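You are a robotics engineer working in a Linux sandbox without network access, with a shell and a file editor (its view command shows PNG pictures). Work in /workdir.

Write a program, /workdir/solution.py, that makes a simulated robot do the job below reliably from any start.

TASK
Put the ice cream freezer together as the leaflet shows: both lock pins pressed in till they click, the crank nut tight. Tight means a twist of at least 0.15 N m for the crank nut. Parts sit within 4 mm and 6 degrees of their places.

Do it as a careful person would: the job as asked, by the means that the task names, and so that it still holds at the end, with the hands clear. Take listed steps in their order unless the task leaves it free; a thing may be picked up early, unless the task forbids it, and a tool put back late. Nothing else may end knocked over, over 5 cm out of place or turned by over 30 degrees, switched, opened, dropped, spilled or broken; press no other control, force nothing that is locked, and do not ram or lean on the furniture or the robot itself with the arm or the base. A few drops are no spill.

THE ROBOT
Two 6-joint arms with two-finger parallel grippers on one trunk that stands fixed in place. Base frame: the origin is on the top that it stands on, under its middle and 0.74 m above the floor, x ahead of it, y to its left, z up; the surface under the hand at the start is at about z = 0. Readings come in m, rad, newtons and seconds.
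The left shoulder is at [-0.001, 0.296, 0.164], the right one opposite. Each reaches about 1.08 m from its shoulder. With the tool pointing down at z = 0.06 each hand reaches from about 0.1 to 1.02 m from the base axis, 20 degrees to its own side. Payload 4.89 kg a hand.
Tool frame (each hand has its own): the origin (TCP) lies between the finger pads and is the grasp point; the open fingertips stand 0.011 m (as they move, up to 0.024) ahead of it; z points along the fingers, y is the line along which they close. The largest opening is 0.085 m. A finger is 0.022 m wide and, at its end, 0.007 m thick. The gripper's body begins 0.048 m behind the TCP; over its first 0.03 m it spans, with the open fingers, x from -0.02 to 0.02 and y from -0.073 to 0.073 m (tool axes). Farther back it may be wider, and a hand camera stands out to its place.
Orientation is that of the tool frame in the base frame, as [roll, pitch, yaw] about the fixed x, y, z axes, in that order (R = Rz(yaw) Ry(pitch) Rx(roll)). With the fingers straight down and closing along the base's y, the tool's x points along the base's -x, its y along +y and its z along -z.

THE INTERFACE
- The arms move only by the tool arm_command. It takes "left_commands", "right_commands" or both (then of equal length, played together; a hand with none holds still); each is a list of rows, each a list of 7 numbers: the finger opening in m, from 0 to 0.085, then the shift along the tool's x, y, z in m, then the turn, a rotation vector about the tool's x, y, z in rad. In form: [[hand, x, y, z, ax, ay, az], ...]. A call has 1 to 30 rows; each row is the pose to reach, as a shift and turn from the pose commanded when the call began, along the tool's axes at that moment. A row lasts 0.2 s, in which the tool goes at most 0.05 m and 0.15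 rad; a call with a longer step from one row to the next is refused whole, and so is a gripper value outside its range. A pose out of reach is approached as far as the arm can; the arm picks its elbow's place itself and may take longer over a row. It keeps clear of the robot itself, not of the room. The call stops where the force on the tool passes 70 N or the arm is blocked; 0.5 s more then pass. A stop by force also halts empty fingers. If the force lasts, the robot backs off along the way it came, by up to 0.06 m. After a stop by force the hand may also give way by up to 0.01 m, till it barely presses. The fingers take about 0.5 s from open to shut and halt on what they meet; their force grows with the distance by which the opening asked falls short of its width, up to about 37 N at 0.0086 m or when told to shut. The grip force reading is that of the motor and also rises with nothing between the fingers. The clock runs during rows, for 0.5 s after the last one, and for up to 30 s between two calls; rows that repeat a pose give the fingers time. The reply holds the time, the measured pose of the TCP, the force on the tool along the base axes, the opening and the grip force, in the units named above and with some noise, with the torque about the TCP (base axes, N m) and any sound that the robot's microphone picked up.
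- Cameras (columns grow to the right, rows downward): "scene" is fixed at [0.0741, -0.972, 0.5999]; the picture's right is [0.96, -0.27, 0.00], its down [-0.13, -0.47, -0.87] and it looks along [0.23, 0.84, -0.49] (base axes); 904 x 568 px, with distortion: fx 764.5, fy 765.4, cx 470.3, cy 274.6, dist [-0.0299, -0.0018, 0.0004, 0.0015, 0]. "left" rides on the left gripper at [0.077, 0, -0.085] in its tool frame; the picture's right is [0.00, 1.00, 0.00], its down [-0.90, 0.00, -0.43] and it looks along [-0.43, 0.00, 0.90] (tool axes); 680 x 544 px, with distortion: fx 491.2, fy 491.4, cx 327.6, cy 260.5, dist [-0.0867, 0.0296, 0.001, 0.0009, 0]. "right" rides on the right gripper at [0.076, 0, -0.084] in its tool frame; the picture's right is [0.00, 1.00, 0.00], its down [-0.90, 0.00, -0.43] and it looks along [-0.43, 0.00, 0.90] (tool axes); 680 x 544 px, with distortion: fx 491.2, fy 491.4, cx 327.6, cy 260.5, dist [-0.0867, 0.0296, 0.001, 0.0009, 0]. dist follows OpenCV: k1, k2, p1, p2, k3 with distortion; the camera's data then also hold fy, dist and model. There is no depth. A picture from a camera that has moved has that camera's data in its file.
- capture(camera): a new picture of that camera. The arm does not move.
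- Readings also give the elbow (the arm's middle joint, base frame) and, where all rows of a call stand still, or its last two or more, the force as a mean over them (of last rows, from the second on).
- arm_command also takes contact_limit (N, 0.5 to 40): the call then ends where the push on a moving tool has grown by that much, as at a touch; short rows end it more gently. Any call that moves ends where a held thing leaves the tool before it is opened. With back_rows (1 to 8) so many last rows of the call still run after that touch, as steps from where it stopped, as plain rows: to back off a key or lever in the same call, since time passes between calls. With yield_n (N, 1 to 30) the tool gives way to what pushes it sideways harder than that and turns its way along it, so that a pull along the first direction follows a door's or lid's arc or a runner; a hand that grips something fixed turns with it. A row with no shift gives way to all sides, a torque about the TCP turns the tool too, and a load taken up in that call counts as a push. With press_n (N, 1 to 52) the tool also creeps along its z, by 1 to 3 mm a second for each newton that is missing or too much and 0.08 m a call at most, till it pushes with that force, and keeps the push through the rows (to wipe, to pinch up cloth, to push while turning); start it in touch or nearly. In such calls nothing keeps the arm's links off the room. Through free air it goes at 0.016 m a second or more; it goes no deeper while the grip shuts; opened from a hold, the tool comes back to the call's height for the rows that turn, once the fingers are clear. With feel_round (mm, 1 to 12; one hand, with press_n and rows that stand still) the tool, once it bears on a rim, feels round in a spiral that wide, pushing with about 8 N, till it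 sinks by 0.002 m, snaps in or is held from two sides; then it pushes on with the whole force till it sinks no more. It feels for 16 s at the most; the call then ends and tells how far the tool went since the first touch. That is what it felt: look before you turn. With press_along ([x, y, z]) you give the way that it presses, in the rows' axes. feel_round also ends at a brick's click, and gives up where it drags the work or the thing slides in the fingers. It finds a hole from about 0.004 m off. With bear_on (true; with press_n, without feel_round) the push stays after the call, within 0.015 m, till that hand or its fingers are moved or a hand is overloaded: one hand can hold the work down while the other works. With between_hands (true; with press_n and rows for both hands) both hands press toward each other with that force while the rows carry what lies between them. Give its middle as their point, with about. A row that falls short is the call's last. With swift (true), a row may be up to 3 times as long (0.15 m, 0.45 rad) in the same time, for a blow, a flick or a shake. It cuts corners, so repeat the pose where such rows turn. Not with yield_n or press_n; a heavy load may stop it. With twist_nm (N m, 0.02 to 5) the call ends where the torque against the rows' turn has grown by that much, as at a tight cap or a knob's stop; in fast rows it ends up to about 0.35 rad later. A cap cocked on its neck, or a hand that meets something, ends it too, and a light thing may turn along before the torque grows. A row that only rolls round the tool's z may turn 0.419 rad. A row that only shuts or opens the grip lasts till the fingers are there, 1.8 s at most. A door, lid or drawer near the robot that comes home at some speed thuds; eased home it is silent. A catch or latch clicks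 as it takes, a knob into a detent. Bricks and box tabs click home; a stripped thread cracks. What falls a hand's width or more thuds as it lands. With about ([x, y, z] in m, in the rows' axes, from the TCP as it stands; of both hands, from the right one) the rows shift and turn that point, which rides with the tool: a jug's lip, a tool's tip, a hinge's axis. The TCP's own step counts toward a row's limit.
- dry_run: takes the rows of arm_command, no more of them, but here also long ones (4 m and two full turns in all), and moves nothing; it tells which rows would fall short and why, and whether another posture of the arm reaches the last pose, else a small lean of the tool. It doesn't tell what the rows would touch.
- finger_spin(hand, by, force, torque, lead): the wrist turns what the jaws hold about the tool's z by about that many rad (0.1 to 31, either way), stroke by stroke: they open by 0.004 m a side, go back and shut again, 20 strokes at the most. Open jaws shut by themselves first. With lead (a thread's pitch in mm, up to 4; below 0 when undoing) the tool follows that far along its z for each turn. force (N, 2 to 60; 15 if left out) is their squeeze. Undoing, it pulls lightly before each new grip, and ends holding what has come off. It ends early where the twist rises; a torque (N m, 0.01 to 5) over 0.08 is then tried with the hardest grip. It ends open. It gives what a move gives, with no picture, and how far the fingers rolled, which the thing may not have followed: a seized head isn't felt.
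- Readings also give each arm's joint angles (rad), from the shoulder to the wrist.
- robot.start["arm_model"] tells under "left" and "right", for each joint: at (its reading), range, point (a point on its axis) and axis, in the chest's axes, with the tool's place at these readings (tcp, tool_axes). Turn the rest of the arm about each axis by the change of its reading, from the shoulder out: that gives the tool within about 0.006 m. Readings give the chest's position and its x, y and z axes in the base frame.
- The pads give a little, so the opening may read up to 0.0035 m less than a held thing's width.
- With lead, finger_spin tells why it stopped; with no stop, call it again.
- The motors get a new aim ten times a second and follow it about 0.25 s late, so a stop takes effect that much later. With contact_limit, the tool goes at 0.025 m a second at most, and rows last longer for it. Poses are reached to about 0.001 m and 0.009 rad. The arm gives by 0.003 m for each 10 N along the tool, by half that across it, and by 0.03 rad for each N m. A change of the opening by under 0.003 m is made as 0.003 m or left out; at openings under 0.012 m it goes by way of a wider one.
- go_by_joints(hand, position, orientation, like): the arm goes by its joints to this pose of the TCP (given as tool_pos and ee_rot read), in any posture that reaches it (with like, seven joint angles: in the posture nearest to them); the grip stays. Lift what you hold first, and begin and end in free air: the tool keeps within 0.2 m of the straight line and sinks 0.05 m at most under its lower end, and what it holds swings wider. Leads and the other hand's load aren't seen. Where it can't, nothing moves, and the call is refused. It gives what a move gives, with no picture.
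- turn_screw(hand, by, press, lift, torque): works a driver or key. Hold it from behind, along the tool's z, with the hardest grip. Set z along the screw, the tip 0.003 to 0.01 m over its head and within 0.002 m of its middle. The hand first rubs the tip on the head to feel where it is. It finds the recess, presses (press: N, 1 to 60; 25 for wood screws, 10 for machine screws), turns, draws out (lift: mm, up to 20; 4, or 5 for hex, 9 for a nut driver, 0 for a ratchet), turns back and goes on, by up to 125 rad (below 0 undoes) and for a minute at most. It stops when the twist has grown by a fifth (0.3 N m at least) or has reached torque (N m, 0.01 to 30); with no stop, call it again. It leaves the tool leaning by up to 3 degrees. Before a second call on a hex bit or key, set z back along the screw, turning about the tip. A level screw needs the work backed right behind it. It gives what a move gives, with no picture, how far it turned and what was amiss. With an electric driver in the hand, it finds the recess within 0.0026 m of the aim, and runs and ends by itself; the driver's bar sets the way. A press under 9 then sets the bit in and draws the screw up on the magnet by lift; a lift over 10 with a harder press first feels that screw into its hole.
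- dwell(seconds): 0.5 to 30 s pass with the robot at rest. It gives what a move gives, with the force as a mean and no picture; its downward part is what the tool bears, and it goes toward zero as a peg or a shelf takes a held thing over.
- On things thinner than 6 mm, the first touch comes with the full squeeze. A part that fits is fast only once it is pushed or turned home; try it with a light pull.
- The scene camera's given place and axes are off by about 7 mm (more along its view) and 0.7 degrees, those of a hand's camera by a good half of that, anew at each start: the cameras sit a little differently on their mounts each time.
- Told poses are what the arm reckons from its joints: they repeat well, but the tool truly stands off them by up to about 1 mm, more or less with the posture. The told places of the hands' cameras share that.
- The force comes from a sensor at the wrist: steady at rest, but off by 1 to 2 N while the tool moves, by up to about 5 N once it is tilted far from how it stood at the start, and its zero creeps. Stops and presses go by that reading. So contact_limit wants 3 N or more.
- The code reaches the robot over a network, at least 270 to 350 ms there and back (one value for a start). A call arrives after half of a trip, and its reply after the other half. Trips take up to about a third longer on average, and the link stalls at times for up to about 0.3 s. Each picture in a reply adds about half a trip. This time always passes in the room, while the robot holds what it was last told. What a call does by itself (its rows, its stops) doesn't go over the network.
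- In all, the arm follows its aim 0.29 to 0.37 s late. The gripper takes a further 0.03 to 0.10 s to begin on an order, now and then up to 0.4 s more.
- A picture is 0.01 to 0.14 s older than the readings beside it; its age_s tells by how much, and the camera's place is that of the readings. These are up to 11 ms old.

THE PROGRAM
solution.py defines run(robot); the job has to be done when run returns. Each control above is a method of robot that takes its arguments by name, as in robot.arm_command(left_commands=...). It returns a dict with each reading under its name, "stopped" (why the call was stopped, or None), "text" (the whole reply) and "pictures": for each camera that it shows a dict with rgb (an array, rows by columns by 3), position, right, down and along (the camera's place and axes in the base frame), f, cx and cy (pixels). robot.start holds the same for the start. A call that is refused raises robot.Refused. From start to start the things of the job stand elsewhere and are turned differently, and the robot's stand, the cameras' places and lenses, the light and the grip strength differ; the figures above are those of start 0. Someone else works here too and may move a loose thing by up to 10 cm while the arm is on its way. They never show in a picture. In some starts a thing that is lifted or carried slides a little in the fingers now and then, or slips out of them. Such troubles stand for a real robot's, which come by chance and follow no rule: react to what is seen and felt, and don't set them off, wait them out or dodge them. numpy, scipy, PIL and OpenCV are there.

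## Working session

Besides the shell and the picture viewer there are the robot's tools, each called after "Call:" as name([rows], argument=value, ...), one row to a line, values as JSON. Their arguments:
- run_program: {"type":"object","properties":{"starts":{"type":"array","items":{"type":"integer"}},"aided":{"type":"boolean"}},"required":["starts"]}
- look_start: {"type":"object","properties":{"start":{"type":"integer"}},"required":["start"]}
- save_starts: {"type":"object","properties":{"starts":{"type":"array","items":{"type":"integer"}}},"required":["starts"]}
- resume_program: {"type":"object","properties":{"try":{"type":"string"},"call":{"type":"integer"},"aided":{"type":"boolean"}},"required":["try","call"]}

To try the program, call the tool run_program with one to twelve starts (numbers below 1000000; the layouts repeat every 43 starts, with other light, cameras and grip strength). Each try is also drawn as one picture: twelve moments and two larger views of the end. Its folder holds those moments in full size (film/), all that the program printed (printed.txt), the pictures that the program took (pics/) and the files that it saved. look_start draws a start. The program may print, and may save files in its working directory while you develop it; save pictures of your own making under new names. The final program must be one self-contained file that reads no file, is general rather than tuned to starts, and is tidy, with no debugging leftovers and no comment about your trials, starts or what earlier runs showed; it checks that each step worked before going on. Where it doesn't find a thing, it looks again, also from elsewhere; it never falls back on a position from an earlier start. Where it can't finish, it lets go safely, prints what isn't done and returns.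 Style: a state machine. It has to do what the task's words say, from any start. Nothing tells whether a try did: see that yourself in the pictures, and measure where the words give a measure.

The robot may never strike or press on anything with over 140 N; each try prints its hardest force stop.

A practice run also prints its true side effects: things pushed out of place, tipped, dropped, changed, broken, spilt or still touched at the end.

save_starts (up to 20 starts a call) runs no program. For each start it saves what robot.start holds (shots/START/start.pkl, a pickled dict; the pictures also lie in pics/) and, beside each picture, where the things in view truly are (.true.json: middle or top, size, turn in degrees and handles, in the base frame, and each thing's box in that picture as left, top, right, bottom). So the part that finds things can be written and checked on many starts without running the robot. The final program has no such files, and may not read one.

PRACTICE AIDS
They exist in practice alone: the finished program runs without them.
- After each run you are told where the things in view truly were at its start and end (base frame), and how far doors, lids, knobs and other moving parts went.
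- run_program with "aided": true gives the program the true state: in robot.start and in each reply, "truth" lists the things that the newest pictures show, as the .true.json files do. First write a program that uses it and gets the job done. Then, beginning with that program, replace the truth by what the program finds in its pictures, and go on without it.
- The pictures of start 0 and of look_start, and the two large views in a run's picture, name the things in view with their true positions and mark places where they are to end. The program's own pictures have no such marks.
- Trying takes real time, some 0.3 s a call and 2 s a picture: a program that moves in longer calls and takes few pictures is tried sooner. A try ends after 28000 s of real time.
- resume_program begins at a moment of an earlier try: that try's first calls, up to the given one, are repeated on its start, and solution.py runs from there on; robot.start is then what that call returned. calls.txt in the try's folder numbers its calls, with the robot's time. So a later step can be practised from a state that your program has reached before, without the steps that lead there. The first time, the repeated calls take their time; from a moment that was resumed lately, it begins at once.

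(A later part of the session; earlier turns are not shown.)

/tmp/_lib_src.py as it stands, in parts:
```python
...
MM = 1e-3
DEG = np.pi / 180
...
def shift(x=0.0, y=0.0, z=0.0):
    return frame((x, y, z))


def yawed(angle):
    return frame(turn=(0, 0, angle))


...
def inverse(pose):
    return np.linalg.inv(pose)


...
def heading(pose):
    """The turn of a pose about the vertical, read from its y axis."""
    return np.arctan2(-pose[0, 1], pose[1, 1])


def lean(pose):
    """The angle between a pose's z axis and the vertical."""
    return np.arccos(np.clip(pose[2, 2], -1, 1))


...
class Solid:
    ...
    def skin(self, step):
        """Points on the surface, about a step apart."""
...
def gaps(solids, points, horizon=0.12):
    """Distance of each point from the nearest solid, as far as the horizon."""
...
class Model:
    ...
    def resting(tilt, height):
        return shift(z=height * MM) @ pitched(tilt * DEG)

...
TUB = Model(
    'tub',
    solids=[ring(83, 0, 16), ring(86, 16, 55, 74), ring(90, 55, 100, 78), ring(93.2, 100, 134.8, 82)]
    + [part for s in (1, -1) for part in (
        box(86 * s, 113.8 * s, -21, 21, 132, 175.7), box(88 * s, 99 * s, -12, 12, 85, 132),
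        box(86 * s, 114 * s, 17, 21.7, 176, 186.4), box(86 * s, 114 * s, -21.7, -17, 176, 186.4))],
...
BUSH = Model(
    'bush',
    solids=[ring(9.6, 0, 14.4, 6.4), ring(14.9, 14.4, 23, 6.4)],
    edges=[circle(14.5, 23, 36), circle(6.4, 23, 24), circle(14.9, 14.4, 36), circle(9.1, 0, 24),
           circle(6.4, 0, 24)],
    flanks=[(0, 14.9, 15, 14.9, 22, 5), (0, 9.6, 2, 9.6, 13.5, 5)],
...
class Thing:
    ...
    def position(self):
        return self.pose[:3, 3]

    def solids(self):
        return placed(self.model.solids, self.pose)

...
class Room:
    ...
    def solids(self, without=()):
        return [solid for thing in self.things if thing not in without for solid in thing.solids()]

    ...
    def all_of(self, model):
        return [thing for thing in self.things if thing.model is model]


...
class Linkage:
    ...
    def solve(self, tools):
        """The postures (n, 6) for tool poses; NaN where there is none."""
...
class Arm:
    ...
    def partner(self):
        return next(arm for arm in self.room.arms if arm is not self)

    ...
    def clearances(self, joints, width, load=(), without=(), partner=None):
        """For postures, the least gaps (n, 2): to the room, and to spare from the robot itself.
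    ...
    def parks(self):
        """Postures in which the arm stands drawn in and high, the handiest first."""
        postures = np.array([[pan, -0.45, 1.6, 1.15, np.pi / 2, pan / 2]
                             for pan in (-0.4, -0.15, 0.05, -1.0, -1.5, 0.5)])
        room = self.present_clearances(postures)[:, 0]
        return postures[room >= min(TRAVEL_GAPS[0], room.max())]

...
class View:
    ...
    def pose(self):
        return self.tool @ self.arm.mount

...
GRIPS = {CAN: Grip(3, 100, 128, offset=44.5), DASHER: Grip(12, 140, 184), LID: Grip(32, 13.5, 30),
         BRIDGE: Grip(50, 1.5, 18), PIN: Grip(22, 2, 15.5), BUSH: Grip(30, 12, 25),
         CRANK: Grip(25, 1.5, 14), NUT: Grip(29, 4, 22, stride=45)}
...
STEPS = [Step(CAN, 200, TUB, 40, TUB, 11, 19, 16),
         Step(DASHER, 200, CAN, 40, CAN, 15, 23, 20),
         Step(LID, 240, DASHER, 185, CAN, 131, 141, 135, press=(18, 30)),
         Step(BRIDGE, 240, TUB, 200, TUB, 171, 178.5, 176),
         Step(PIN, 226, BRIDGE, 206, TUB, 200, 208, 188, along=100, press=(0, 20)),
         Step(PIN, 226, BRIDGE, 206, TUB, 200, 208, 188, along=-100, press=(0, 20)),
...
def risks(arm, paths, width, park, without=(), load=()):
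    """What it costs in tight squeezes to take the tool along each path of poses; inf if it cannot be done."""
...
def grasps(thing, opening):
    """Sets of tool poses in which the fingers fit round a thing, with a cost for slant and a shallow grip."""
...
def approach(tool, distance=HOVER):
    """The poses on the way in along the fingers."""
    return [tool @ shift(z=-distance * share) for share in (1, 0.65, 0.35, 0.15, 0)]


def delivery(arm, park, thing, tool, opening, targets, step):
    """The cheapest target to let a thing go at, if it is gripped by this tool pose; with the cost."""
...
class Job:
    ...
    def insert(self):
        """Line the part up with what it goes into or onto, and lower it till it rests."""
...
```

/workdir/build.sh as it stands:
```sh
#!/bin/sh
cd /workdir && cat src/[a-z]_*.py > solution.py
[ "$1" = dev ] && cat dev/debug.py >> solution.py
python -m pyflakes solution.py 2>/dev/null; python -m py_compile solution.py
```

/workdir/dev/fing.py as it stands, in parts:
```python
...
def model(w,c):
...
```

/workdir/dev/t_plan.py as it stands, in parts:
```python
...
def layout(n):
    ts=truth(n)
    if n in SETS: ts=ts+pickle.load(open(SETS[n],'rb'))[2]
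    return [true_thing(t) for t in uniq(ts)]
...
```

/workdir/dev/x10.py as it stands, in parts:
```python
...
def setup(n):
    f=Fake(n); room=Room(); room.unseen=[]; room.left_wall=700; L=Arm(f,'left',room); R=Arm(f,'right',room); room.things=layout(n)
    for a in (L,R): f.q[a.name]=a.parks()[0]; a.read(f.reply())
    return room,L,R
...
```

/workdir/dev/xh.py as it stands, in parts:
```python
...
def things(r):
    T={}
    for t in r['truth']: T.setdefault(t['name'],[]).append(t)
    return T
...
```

```bash
cd /workdir && cat dev/sim.py dev/resume.py dev/x10.py
```

```text
"""the whole state machine on a kinematic stand-in with true poses: python dev/sim.py [-v] N... (N>=100: mixed layouts)"""
import sys,io,contextlib,traceback; sys.path.insert(0,'/workdir/dev')
from t_plan import *
G=fit.__globals__; G['fit']=lambda *a,**k: Match(.9,100)
def lay(n):
    if n<100: return layout(n)
    rng=np.random.default_rng(n); base=layout(n%33); keep=[t for t in base if t.model in (TUB,LEAFLET,HOLDER)]
    pool=[t for k in range(33) for t in layout(k) if t.position[2]<.016 or t.model is BUSH and lean(t.pose)>3]
    for m in (CAN,DASHER,LID,BRIDGE,CRANK,PIN,PIN,BUSH,NUT):
        P=[t for t in pool if t.model is m and (lean(t.pose)>.1 or t.position[2]<.003)]
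        for _ in range(3000):
            t=P[rng.integers(len(P))]; c=mapped(t.pose,(.037*(m is CRANK),0,0))*(1,1,0)
            th=Thing(m,frame(c+np.r_[rng.normal(0,.015,2),0],UP*rng.uniform(-3.14,3.14))@frame(-c)@t.pose)
            pts=np.vstack([s.skin(.01) for s in th.solids()]); S=[s for k in keep for s in k.solids()]+Room.POLE+[ring(80,0,200).placed(shift(0,y)) for y in (.296,-.296)]
            if gaps(S,pts).min()>(.04 if m in(CAN,DASHER,LID) else .012) and np.linalg.norm(c-[k for k in keep if k.model is TUB][0].position)>.1: keep.append(th); break
    return keep
class Dummy:
    def __init__(s,arm): s.arm=arm; s.load=[]
class Sim(Job):
    def __init__(s,n):
        f=Fake(n if n<100 else n%33); super().__init__(f); s.n=n; s.log=[]; s.first=True; s.worst=[1,1]
        old=f.arm_command
        def cmd(**k):
            h='left' if 'left_commands' in k else 'right'; arm=next(a for a in s.arms if a.name==h); R=k[h+'_commands']
            q=arm.linkage.solve([arm.tool@frame(r[1:4],r[4:]) for r in R])
            if np.isnan(q).any(): raise NoWay('FAKE out of reach in '+s.now)
            wo=[arm.held]+([s.plan.thing] if s.plan else [])+(s.freezer[-3:] if s.now in('press','brace','tighten','align') else [])
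            c=arm.clearances(q,arm.width,[] if 'contact_limit' in k or s.now in('pick','start_nut','insert','set_down') else arm.load,wo).min(0)
            if c[0]<-.001 or c[1]<-.022: s.log.append(f'!!{s.now}{(c*1e3).round()}')
            r=old(**k)
            if R[-1][0]==0 and s.now!='press': f.w[h]=GRIPS[s.plan.thing.model].width*MM; r=f.reply()
            return r
        f.arm_command=cmd
        for st in State:
            if st is not State.END: s.wrap(st.name.lower())
    def wrap(s,name):
        old=getattr(s,name)
        def f():
            s.now=name
            try: r=old()
            except Trouble as t: s.log.append(f'<{name}: {t}>'); raise
            if name=='choose' and r is State.PICK: s.log.append(s.plan.thing.model.name[-3:]+' '+desc(s.plan).replace(' c',' '))
            return r
        setattr(s,name,f)
    def survey(s):
        if s.first: s.room.things=lay(s.n); s.room.unseen=[]; s.room.left_wall=700; s.freezer=s.room.all_of(TUB); s.first=False
        for a in s.arms: a.park()
        return State.CARRY if s.carrier else State.CHOOSE
    def choose(s):
        while not s.loose(s.step.model):
            th=Thing(s.step.model,s.freezer[0].pose@shift(s.step.along*MM,0,s.step.seat*MM)); s.room.things.append(th); s.freezer.append(th); s.log.append('-')
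            if s.step.model is NUT: s.done+=1; return State.FINISH
            s.advance()
        return super().choose()
    def confirm(s,thing,*a):
        if s.now=='set_down': thing.pose=s.plan.target
        return True
    def sight_held(s,v): pass
    def sight_freezer(s,*a): pass
    def check_seat(s,thing,v): thing.pose=raised(thing.pose,s.step.seat+12*(thing.model is PIN)+7*(thing.model is BUSH))
    def press(s):
        st,th=s.step,s.freezer[-1]; arm,tool=s.over(th.position+UP*st.press[1]*MM,st.press[0]*MM,[th,s.part(DASHER)]); arm.slide(tool); th.pose=raised(th.pose,st.seat); arm.back_off(.05); return s.advance()
    def sight_crank(s,arm): arm.travel(lookout(arm,s.part(CRANK).position,.28,heading(arm.tool)))
    def tighten(s):
        s.reach_nut(); s.turner.roll(STROKE); s.part(NUT).pose=raised(s.part(NUT).pose,219); c=s.part(CRANK); s.log.append(f'{wrapped(heading(c.pose)-heading(s.freezer[0].pose)-CRANK_ANGLE,np.pi)/DEG:.0f}'); c.pose=raised(s.freezer[0].pose,205)@yawed(CRANK_ANGLE); return State.ALIGN
Arm.look=lambda s: Dummy(s); G['View']=lambda *a: None; G['PATIENCE']=9
if __name__=='__main__':
    for n in [int(a) for a in sys.argv[1:] if a!='-v']:
        t0=time.time(); j=Sim(n)
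        try:
            with contextlib.redirect_stdout(io.StringIO()): j.run()
        except Exception: j.log.append(traceback.format_exc()[-600:])
        L=j.log if '-v' in sys.argv else [l for l in j.log if not(l[:3] in('can','her','lid','dge','ank','ush','nut','pin') and '*' not in l and ' p' not in l and float(l.split()[2])<3.6)]
        print(n,'ok' if j.done==9 else f'FAIL@{j.done}',f'{time.time()-t0:.0f}s',' | '.join(L),flush=True)
"""python dev/resume.py RUN [CALL]: list the moments, or make solution.py go on from one"""
import sys,glob,pickle,os
d=glob.glob(f'/workdir/runs/{sys.argv[1]}*')[0]; S=pickle.load(open(d+'/states.pkl','rb'))
if len(sys.argv)<3: print({n:s['done'] for n,s in S.items()})
else:
    n=int(sys.argv[2]); os.system('/workdir/build.sh dev')
    open('/workdir/solution.py','a').write(f'_RESUME={pickle.dumps((n,S[n])).hex()!r}\n'); print(os.path.basename(d),n)
import sys; sys.path.insert(0,'/workdir/dev')
from t_plan import *
def setup(n):
    f=Fake(n); room=Room(); room.unseen=[]; room.left_wall=700; L=Arm(f,'left',room); R=Arm(f,'right',room); room.things=layout(n)
    for a in (L,R): f.q[a.name]=a.parks()[0]; a.read(f.reply())
    return room,L,R
if __name__=='__main__':
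    room,L,R=setup(0); can=room.all_of(CAN)[0]
    t,c=grasps(can,.027); print('can grasps',len(t))
    for w in (.027,.007):
        b=hand_balls(w); T=can.pose@hand_at((0,.0445,.100),0)@shift(z=-fingertip(.003)); g=gaps(can.solids(),mapped(T,b[:,:3]),.05)-b[:,3]; print(w,g.min(),b[g.argmin()]*1e3)
    for n in range(33):
        ts=layout(n); tub=[t for t in ts if t.model is TUB]
        print(n,[(t.model.name[-3:],*(t.position[:2]*1e3).round().astype(int),round(heading(t.pose)/DEG),round(lean(t.pose)/DEG)) for t in ts if t.model in (TUB,PIN,BUSH)].__repr__().replace('np.int64','').replace('(','').replace(')','').replace("'",''))
```

```bash
cd /workdir && ./build.sh dev && cat dev/t_plan.py && export OMP_NUM_THREADS=1 OPENBLAS_NUM_THREADS=1 && (timeout 280 python dev/sim.py -v 4 20 > /tmp/a.txt 2>&1 & timeout 280 python dev/sim.py -v 23 17 > /tmp/b.txt 2>&1; wait; cat /tmp/a.txt /tmp/b.txt | cut -c1-1800)
```

```text
import sys; sys.path.insert(0,'/workdir/dev')
from data import *
def layout(n):
    ts=truth(n)
    if n in SETS: ts=ts+pickle.load(open(SETS[n],'rb'))[2]
    return [true_thing(t) for t in uniq(ts)]
def desc(p):
    if p is None: return 'NONE'
    end=p.target@inverse(p.thing.pose)@p.tool
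    tl=lambda T: round(np.arctan2(T[2,0],-T[2,2])/DEG)
    return f"{p.arm.name[0]}{'' if p.step else '*'}{tl(p.tool)}>{tl(end)} c{p.cost:.1f}"+(f" p{p.park[0]}" if abs(p.park[0]+.3)>.4 else '')
if __name__=='__main__':
  for n in ([int(a) for a in sys.argv[1:]] or range(33)):
    f=Fake(n); room=Room(); room.unseen=[]; room.left_wall=700; L=Arm(f,'left',room); R=Arm(f,'right',room); room.things=layout(n); tub=room.all_of(TUB)[0]; done=[]; line=[]; t0=time.time()
    for a in (L,R): f.q[a.name]=a.parks()[0]; a.read(f.reply())
    for st in STEPS:
        T=[t for t in room.all_of(st.model) if t not in done]
        if not T: 
            th=Thing(st.model,np.eye(4)); room.things.append(th); line.append('-')
        else:
            th=T[0]; turns=range(0,360,180 if st.model is BRIDGE else 20)
            P=np.array([tub.pose@shift(st.along*MM,0,max(st.seat,st.lowest)*MM)@yawed(k*DEG) for k in turns])
            p=plan_move(room,th,(P,np.zeros(len(P))),st,0,[]); d=desc(p)
            if p is None or p.cost>4: d+='/'+desc(plan_regrasp(room,th,(P,np.zeros(len(P))),st,0,[]))
            line.append(st.model.name[-3:]+' '+d)
        th.pose=tub.pose@shift(st.along*MM,0,st.seat*MM); done.append(th)
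    t1=time.time(); cr=room.all_of(CRANK)[0]; br=[]
    for k in range(0,360,30):
        cr.pose=shift(*tub.position[:2],.205)@yawed(k*DEG); b=bracing(room,cr); br.append('--' if b[1] is None else b[1].name[0]+f'{b[0]:.0f}')
    line.append(' '.join(br)+f' {time.time()-t1:.0f}s')
    print(n,f'{time.time()-t0:.0f}s',' | '.join(line),flush=True)
4 FAIL@6 127s can l0>0 0.6 | her l0>0 0.0 | lid l30>30 1.6 | dge r0>0 0.9 | pin r-30>60 2.7 | pin r*0>0 3.4 | !!set_down[-14.  19.] | !!set_down[-14.  19.] | pin r-30>60 2.6 | ush r*60>-30 13.7 | !!set_down[-24.  19.] | !!set_down[-24.  19.] | ush r*0>0 10.4 | !!set_down[-14.  19.] | !!set_down[-14.  19.] | ush r*0>0 10.4 | !!set_down[-14.  19.] | !!set_down[-14.  19.] | ush r*0>0 10.4 | !!set_down[-14.  19.] | !!set_down[-14.  19.] | ush r*0>0 10.4 | !!set_down[-14.  19.] | !!set_down[-14.  19.] | ush r*0>0 10.4 | !!set_down[-14.  19.] | !!set_down[-14.  19.] | ush r*0>0 10.4 | !!set_down[-14.  19.] | !!set_down[-14.  19.] | ush r*0>0 10.4 | !!set_down[-14.  19.] | !!set_down[-14.  19.] | ush r*0>0 10.4 | !!set_down[-14.  19.] | !!set_down[-14.  19.]
20 FAIL@6 75s can l0>0 0.6 | her l0>0 0.3 | lid l30>30 1.5 | dge r0>0 0.8 | pin r60>-30 1.7 | pin r*15>15 3.2 | !!set_down[-14.  19.] | !!set_down[-14.  19.] | pin r45>-45 2.3 | <choose: no way is found to take the bush> | <choose: no way is found to take the bush> | <choose: no way is found to take the bush> | <choose: no way is found to take the bush> | <choose: no way is found to take the bush>
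23 FAIL@5 60s can l0>0 0.5 | her l0>0 0.3 | lid l30>30 1.5 | dge r0>0 0.9 | pin r-30>60 2.7 | <choose: no way is found to take the lock pin> | <choose: no way is found to take the lock pin> | <choose: no way is found to take the lock pin> | <choose: no way is found to take the lock pin> | <choose: no way is found to take the lock pin>
17 FAIL@6 115s can l0>0 0.6 | her l0>0 0.1 | lid l45>45 1.9 | dge r0>0 0.8 | pin r60>-30 1.4 | pin l30>-60 3.0 | ush r*60>-30 12.8 | !!set_down[-24.  19.] | !!set_down[-24.  19.] | ush r*0>0 10.5 | !!set_down[-14.  19.] | !!set_down[-14.  19.] | ush r*0>0 10.5 | !!set_down[-14.  19.] | !!set_down[-14.  19.] | ush r*0>0 10.5 | !!set_down[-14.  19.] | !!set_down[-14.  19.] | ush r*0>0 10.5 | !!set_down[-14.  19.] | !!set_down[-14.  19.] | ush r*0>0 10.5 | !!set_down[-14.  19.] | !!set_down[-14.  19.] | ush r*0>0 10.5 | !!set_down[-14.  19.] | !!set_down[-14.  19.] | ush r*0>0 10.5 | !!set_down[-14.  19.] | !!set_down[-14.  19.] | ush r*0>0 10.5 | !!set_down[-14.  19.] | !!set_down[-14.  19.]
```

```bash
cd /workdir && export OMP_NUM_THREADS=1 OPENBLAS_NUM_THREADS=1 && cat > dev/x20.py <<'EOF'
import sys; sys.path.insert(0,'/workdir/dev')
from x10 import *
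def upto(n,k):
    room,L,R=setup(n); tub=room.all_of(TUB)[0]; done=[]
    for st in STEPS[:k]:
        T=[t for t in room.all_of(st.model) if t not in done]
        if not T: th=Thing(st.model,np.eye(4)); room.things.append(th)
        else: th=T[0]
        th.pose=tub.pose@shift(st.along*MM,0,st.seat*MM); done.append(th)
    st=STEPS[k]; P=np.array([tub.pose@shift(st.along*MM,0,max(st.seat,st.lowest)*MM)@yawed(a*DEG) for a in range(0,360,20)])
    return room,L,R,st,(P,np.zeros(len(P))),[t for t in room.all_of(st.model) if t not in done]
tl=lambda T: round(np.arctan2(T[2,0],-T[2,2])/DEG)
if __name__=='__main__':
    room,L,R,st,T,(b,)=upto(4,6)
    for rest in ((90,15),(69,8.7)):
        b.pose=shift(.35,-.3)@yawed(0)@BUSH.resting(*rest)
        print(rest)
        for op in (.044,):
            for tools,c in grasps(b,op):
                for t in tools:
                    s=np.arccos(-t[:3,2]@b.pose[:3,2])/DEG
                    if s<64 and abs(t[2,1])<.01:
                        r=risks(R,[approach(t)],op,L.parks()[0],[b])[0]
                        print('  tilt',tl(t),'slant',round(s),'c',round(c,1),'risk',round(r,1),'deliver',round(delivery(R,L.parks()[0],b,t,op,T,st)[1],1),(inverse(b.pose)@t)[:3,3].round(4))
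EOF
python dev/x20.py
```

```text
(90, 15)
  tilt -45 slant 45 c 0.1 risk inf deliver inf [-0.01  0.    0.03]
  tilt -45 slant 45 c 0.6 risk inf deliver inf [-0.01  0.    0.03]
  tilt -45 slant 45 c 1.3 risk inf deliver inf [-0.02  0.    0.03]
  tilt -30 slant 60 c 0.1 risk inf deliver inf [-0.01  0.    0.03]
  tilt -30 slant 60 c 0.5 risk inf deliver inf [-0.02  0.    0.03]
  tilt -30 slant 60 c 1.3 risk inf deliver inf [-0.02  0.    0.03]
  tilt 30 slant 60 c 0.1 risk inf deliver inf [-0.01  0.    0.03]
  tilt 30 slant 60 c 0.5 risk inf deliver inf [-0.02  0.    0.03]
  tilt 30 slant 60 c 1.3 risk inf deliver inf [-0.02  0.    0.03]
  tilt 45 slant 45 c 0.1 risk inf deliver inf [-0.01  0.    0.03]
  tilt 45 slant 45 c 0.6 risk inf deliver inf [-0.01  0.    0.03]
  tilt 45 slant 45 c 1.3 risk inf deliver inf [-0.02  0.    0.03]
  tilt 60 slant 30 c 0.1 risk inf deliver inf [-0.01  0.    0.03]
  tilt 60 slant 30 c 0.5 risk inf deliver inf [-0.01  0.    0.03]
  tilt 60 slant 30 c 1.2 risk inf deliver inf [-0.01  0.    0.03]
(69, 8.7)
  tilt -45 slant 24 c 0.1 risk inf deliver inf [-0.01  0.    0.03]
  tilt -45 slant 24 c 0.5 risk inf deliver inf [-0.01  0.    0.03]
  tilt -45 slant 24 c 1.2 risk inf deliver 1.9 [-0.01  0.    0.04]
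  tilt -30 slant 39 c 0.1 risk inf deliver inf [-0.01  0.    0.03]
  tilt -30 slant 39 c 0.5 risk inf deliver inf [-0.01  0.    0.03]
  tilt -30 slant 39 c 1.2 risk inf deliver inf [-0.01  0.    0.03]
  tilt -15 slant 54 c -0.0 risk inf deliver inf [-0.01  0.    0.03]
  tilt -15 slant 54 c 0.3 risk inf deliver inf [-0.01  0.    0.03]
  tilt -15 slant 54 c 0.8 risk inf deliver inf [-0.01  0.    0.03]
  tilt -15 slant 54 c 2.0 risk inf deliver inf [-0.02  0.    0.03]
  tilt 15 slant 54 c -0.0 risk inf deliver inf [-0.01  0.    0.03]
  tilt 15 slant 54 c 0.3 risk inf deliver inf [-0.01  0.    0.03]
  tilt 15 slant 54 c 0.8 risk inf deliver inf [-0.01  0.    0.03]
  tilt 15 slant 54 c 2.0 risk inf deliver inf [-0.02  0.    0.03]
  tilt 30 slant 39 c 0.1 risk inf deliver inf [-0.01  0.    0.03]
  tilt 30 slant 39 c 0.5 risk inf deliver inf [-0.01  0.    0.03]
  tilt 30 slant 39 c 1.2 risk inf deliver inf [-0.01  0.    0.03]
  tilt 45 slant 24 c 0.1 risk inf deliver inf [-0.01  0.    0.03]
  tilt 45 slant 24 c 0.5 risk inf deliver inf [-0.01  0.    0.03]
  tilt 45 slant 24 c 1.2 risk inf deliver 1.9 [-0.01  0.    0.04]
  tilt 60 slant 9 c 0.1 risk inf deliver inf [-0.    0.    0.03]
  tilt 60 slant 9 c 0.5 risk inf deliver 1.9 [-0.    0.    0.03]
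  tilt 60 slant 9 c 1.1 risk inf deliver 1.2 [-0.    0.    0.04]
```

```bash
cd /workdir && export OMP_NUM_THREADS=1 OPENBLAS_NUM_THREADS=1 && cat > dev/x21.py <<'EOF'
import sys; sys.path.insert(0,'/workdir/dev')
from x20 import *
for n,k,i in ((20,6,0),(23,5,0)):
    room,L,R,st,T,bs=upto(n,k); b=bs[i]
    print(n,[(t.model.name[-5:],(t.position*1e3).round().tolist(),round(heading(t.pose)/DEG),round(lean(t.pose)/DEG)) for t in room.things if t.position[2]<.016])
    for o in room.things:
        if o is not b:
            g=gaps(o.solids(),np.vstack([s.skin(.003) for s in b.solids()])).min()
            if g<.06: print('   near',o.model.name,round(g*1e3,1))
    for op in (GRIPS[b.model].width*MM+.014,GRIPS[b.model].width*MM+.007,GRIPS[b.model].width*MM+.004):
        out=[]
        for tools,c in grasps(b,op):
            for t in tools:
                for A in (L,R):
                    P=np.array(approach(t)); q=A.linkage.solve(P); cl=A.clearances(q,op,(),[b],A.partner.parks()[0]).min(0)
                    out.append((round(min(cl[0],cl[1]+.015)*1e3,1),A.name[0],tl(t),round(c,1),(cl*1e3).round(1).tolist()))
        print(op,sorted(out,reverse=True)[:5])
EOF
python dev/x21.py; ls shots/20/pics shots/23/pics
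```

```text
20 [('tub', [267.0, 30.0, 0.0], 67, 0), ('bush', [350.0, -316.0, 9.0], -67, 69), ('crank', [216.0, -288.0, 0.0], 74, 0), ('k nut', [229.0, -363.0, 0.0], 169, 0), ('aflet', [683.0, 32.0, 0.0], -89, 0), ('older', [379.0, -270.0, 0.0], -70, 0)]
   near pin holder 2.2
0.044 [(np.float64(-11.7), 'l', -15, np.float64(2.5), [-11.7, -8.6]), (np.float64(-11.9), 'l', 0, np.float64(1.6), [-11.9, 17.0]), (np.float64(-12.2), 'r', 15, np.float64(2.5), [-12.2, 19.0]), (np.float64(-12.2), 'r', 0, np.float64(1.0), [-12.2, 19.0]), (np.float64(-12.2), 'r', 0, np.float64(1.0), [-12.2, 19.0])]
0.037 [(np.float64(-8.5), 'l', -15, np.float64(2.5), [-8.5, -8.6]), (np.float64(-9.1), 'l', -15, np.float64(1.4), [-9.1, -9.5]), (np.float64(-9.4), 'l', 30, np.float64(1.7), [-9.4, -6.3]), (np.float64(-9.4), 'l', -30, np.float64(1.7), [-9.4, -6.3]), (np.float64(-9.6), 'r', 15, np.float64(2.5), [-9.6, 19.0])]
0.034 [(np.float64(-7.1), 'l', -15, np.float64(2.5), [-7.1, -8.6]), (np.float64(-8.2), 'r', 15, np.float64(2.5), [-8.2, 19.0]), (np.float64(-8.2), 'r', -15, np.float64(2.5), [-8.2, 19.0]), (np.float64(-8.2), 'l', 0, np.float64(1.6), [-8.2, 17.0]), (np.float64(-8.8), 'r', 15, np.float64(1.4), [-8.8, 19.0])]
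23 [('tub', [396.0, 15.0, 0.0], -80, 0), ('bush', [301.0, -194.0, 0.0], -93, 0), ('crank', [404.0, -451.0, 0.0], 149, 0), ('k pin', [605.0, -282.0, 11.0], -179, 90), ('k nut', [251.0, -438.0, 0.0], 98, 0), ('aflet', [668.0, 19.0, 0.0], -87, 0), ('older', [375.0, -230.0, 0.0], -90, 0)]
0.036 [(np.float64(16.8), 'r', 0, np.float64(1.3), [16.8, 19.0]), (np.float64(16.8), 'l', 0, np.float64(1.3), [16.8, 19.0]), (np.float64(16.8), 'l', 0, np.float64(1.3), [16.8, 19.0]), (np.float64(13.8), 'r', 0, np.float64(0.5), [13.8, 19.0]), (np.float64(13.8), 'l', 0, np.float64(0.5), [13.8, 19.0])]
0.028999999999999998 [(np.float64(16.1), 'r', 0, np.float64(1.3), [16.1, 19.0]), (np.float64(16.1), 'l', 0, np.float64(1.3), [16.1, 19.0]), (np.float64(16.1), 'l', 0, np.float64(1.3), [16.1, 19.0]), (np.float64(13.1), 'r', 0, np.float64(0.5), [13.1, 19.0]), (np.float64(13.1), 'l', 0, np.float64(0.5), [13.1, 19.0])]
0.026 [(np.float64(15.8), 'r', 0, np.float64(1.3), [15.8, 19.0]), (np.float64(15.8), 'l', 0, np.float64(1.3), [15.8, 19.0]), (np.float64(15.8), 'l', 0, np.float64(1.3), [15.8, 19.0]), (np.float64(12.8), 'r', 0, np.float64(0.5), [12.8, 19.0]), (np.float64(12.8), 'l', 0, np.float64(0.5), [12.8, 19.0])]
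shots/20/pics:
000_left.json
000_left.png
000_left.true.json
000_right.json
000_right.png
000_right.true.json
000_scene.json
000_scene.png
000_scene.true.json

shots/23/pics:
000_left.json
000_left.png
000_left.true.json
000_right.json
000_right.png
000_right.true.json
000_scene.json
000_scene.png
000_scene.true.json
```

```bash
cd /workdir && export OMP_NUM_THREADS=1 OPENBLAS_NUM_THREADS=1 && sed -i 's/((20,6,0),(23,5,0))/((23,4,0),)/' dev/x21.py && python dev/x21.py | sed 's/np.float64//g'; cat > dev/x22.py <<'EOF'
import sys; sys.path.insert(0,'/workdir/dev')
from x20 import *
for n in range(33):
    ts=layout(n); out=[]
    for b in ts:
        if b.model in GRIPS:
            sk=np.vstack([s.skin(.004) for s in b.solids()])
            for o in ts:
                if o is not b:
                    g=gaps(o.solids(),sk).min()
                    if g<.016 and b.model.radius<=o.model.radius: out.append(f'{b.model.name[-4:]}{round(lean(b.pose)/DEG)}-{o.model.name[-4:]}:{g*1e3:.0f}')
    print(n,len(ts),' '.join(out))
EOF
python dev/x22.py
```

```text
23 [('tub', [396.0, 15.0, 0.0], -80, 0), ('bush', [301.0, -194.0, 0.0], -93, 0), ('crank', [404.0, -451.0, 0.0], 149, 0), ('k pin', [417.0, -302.0, 11.0], -105, 90), ('k pin', [605.0, -282.0, 11.0], -179, 90), ('k nut', [251.0, -438.0, 0.0], 98, 0), ('aflet', [668.0, 19.0, 0.0], -87, 0), ('older', [375.0, -230.0, 0.0], -90, 0)]
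   near pin holder 2.9
0.036 [((-10.4), 'r', 60, (2.6), [-10.4, 19.0]), ((-10.5), 'r', 0, (1.9), [-10.5, 19.0]), ((-10.5), 'r', 0, (1.9), [-10.5, 19.0]), ((-10.5), 'l', 0, (1.9), [-10.5, 19.0]), ((-10.5), 'l', 0, (1.9), [-10.5, 19.0])]
0.028999999999999998 [((-8.1), 'r', 30, (1.9), [-8.1, 19.0]), ((-8.1), 'r', -30, (1.9), [-8.1, 19.0]), ((-8.4), 'r', 45, (1.7), [-8.4, 19.0]), ((-8.4), 'r', -45, (1.7), [-8.4, 19.0]), ((-8.5), 'r', 15, (1.6), [-8.5, 19.0])]
0.026 [((-6.7), 'r', 30, (1.9), [-6.7, 19.0]), ((-6.7), 'r', -30, (1.9), [-6.7, 19.0]), ((-7.1), 'r', 45, (1.7), [-7.1, 19.0]), ((-7.1), 'r', -45, (1.7), [-7.1, 19.0]), ((-9.0), 'r', 15, (1.6), [-9.0, 19.0])]
0 12 bush0-idge:0
1 12 bush69-idge:-1
2 12 
3 12 bush0-idge:6
4 12 bush180-flet:2
5 12 
6 12 bush0-idge:7
7 10 
8 11 bush0-idge:11
9 12 
10 11 
11 10 
12 12 bush0-lder:6
13 11 
14 12 
15 12 bush0-lder:12
16 12 
17 11 
18 11 bush0-lder:4
19 12 sher0-lid:-1 bush69-idge:1 lid0-tub:6
20 12 bush69-lder:2
21 12 
22 11 
23 12  pin90-lder:3
24 12 bush0-idge:1
25 12 
26 12 
27 12 
28 12 bush0-idge:0
29 12 
30 12 
31 12 
32 12 
```

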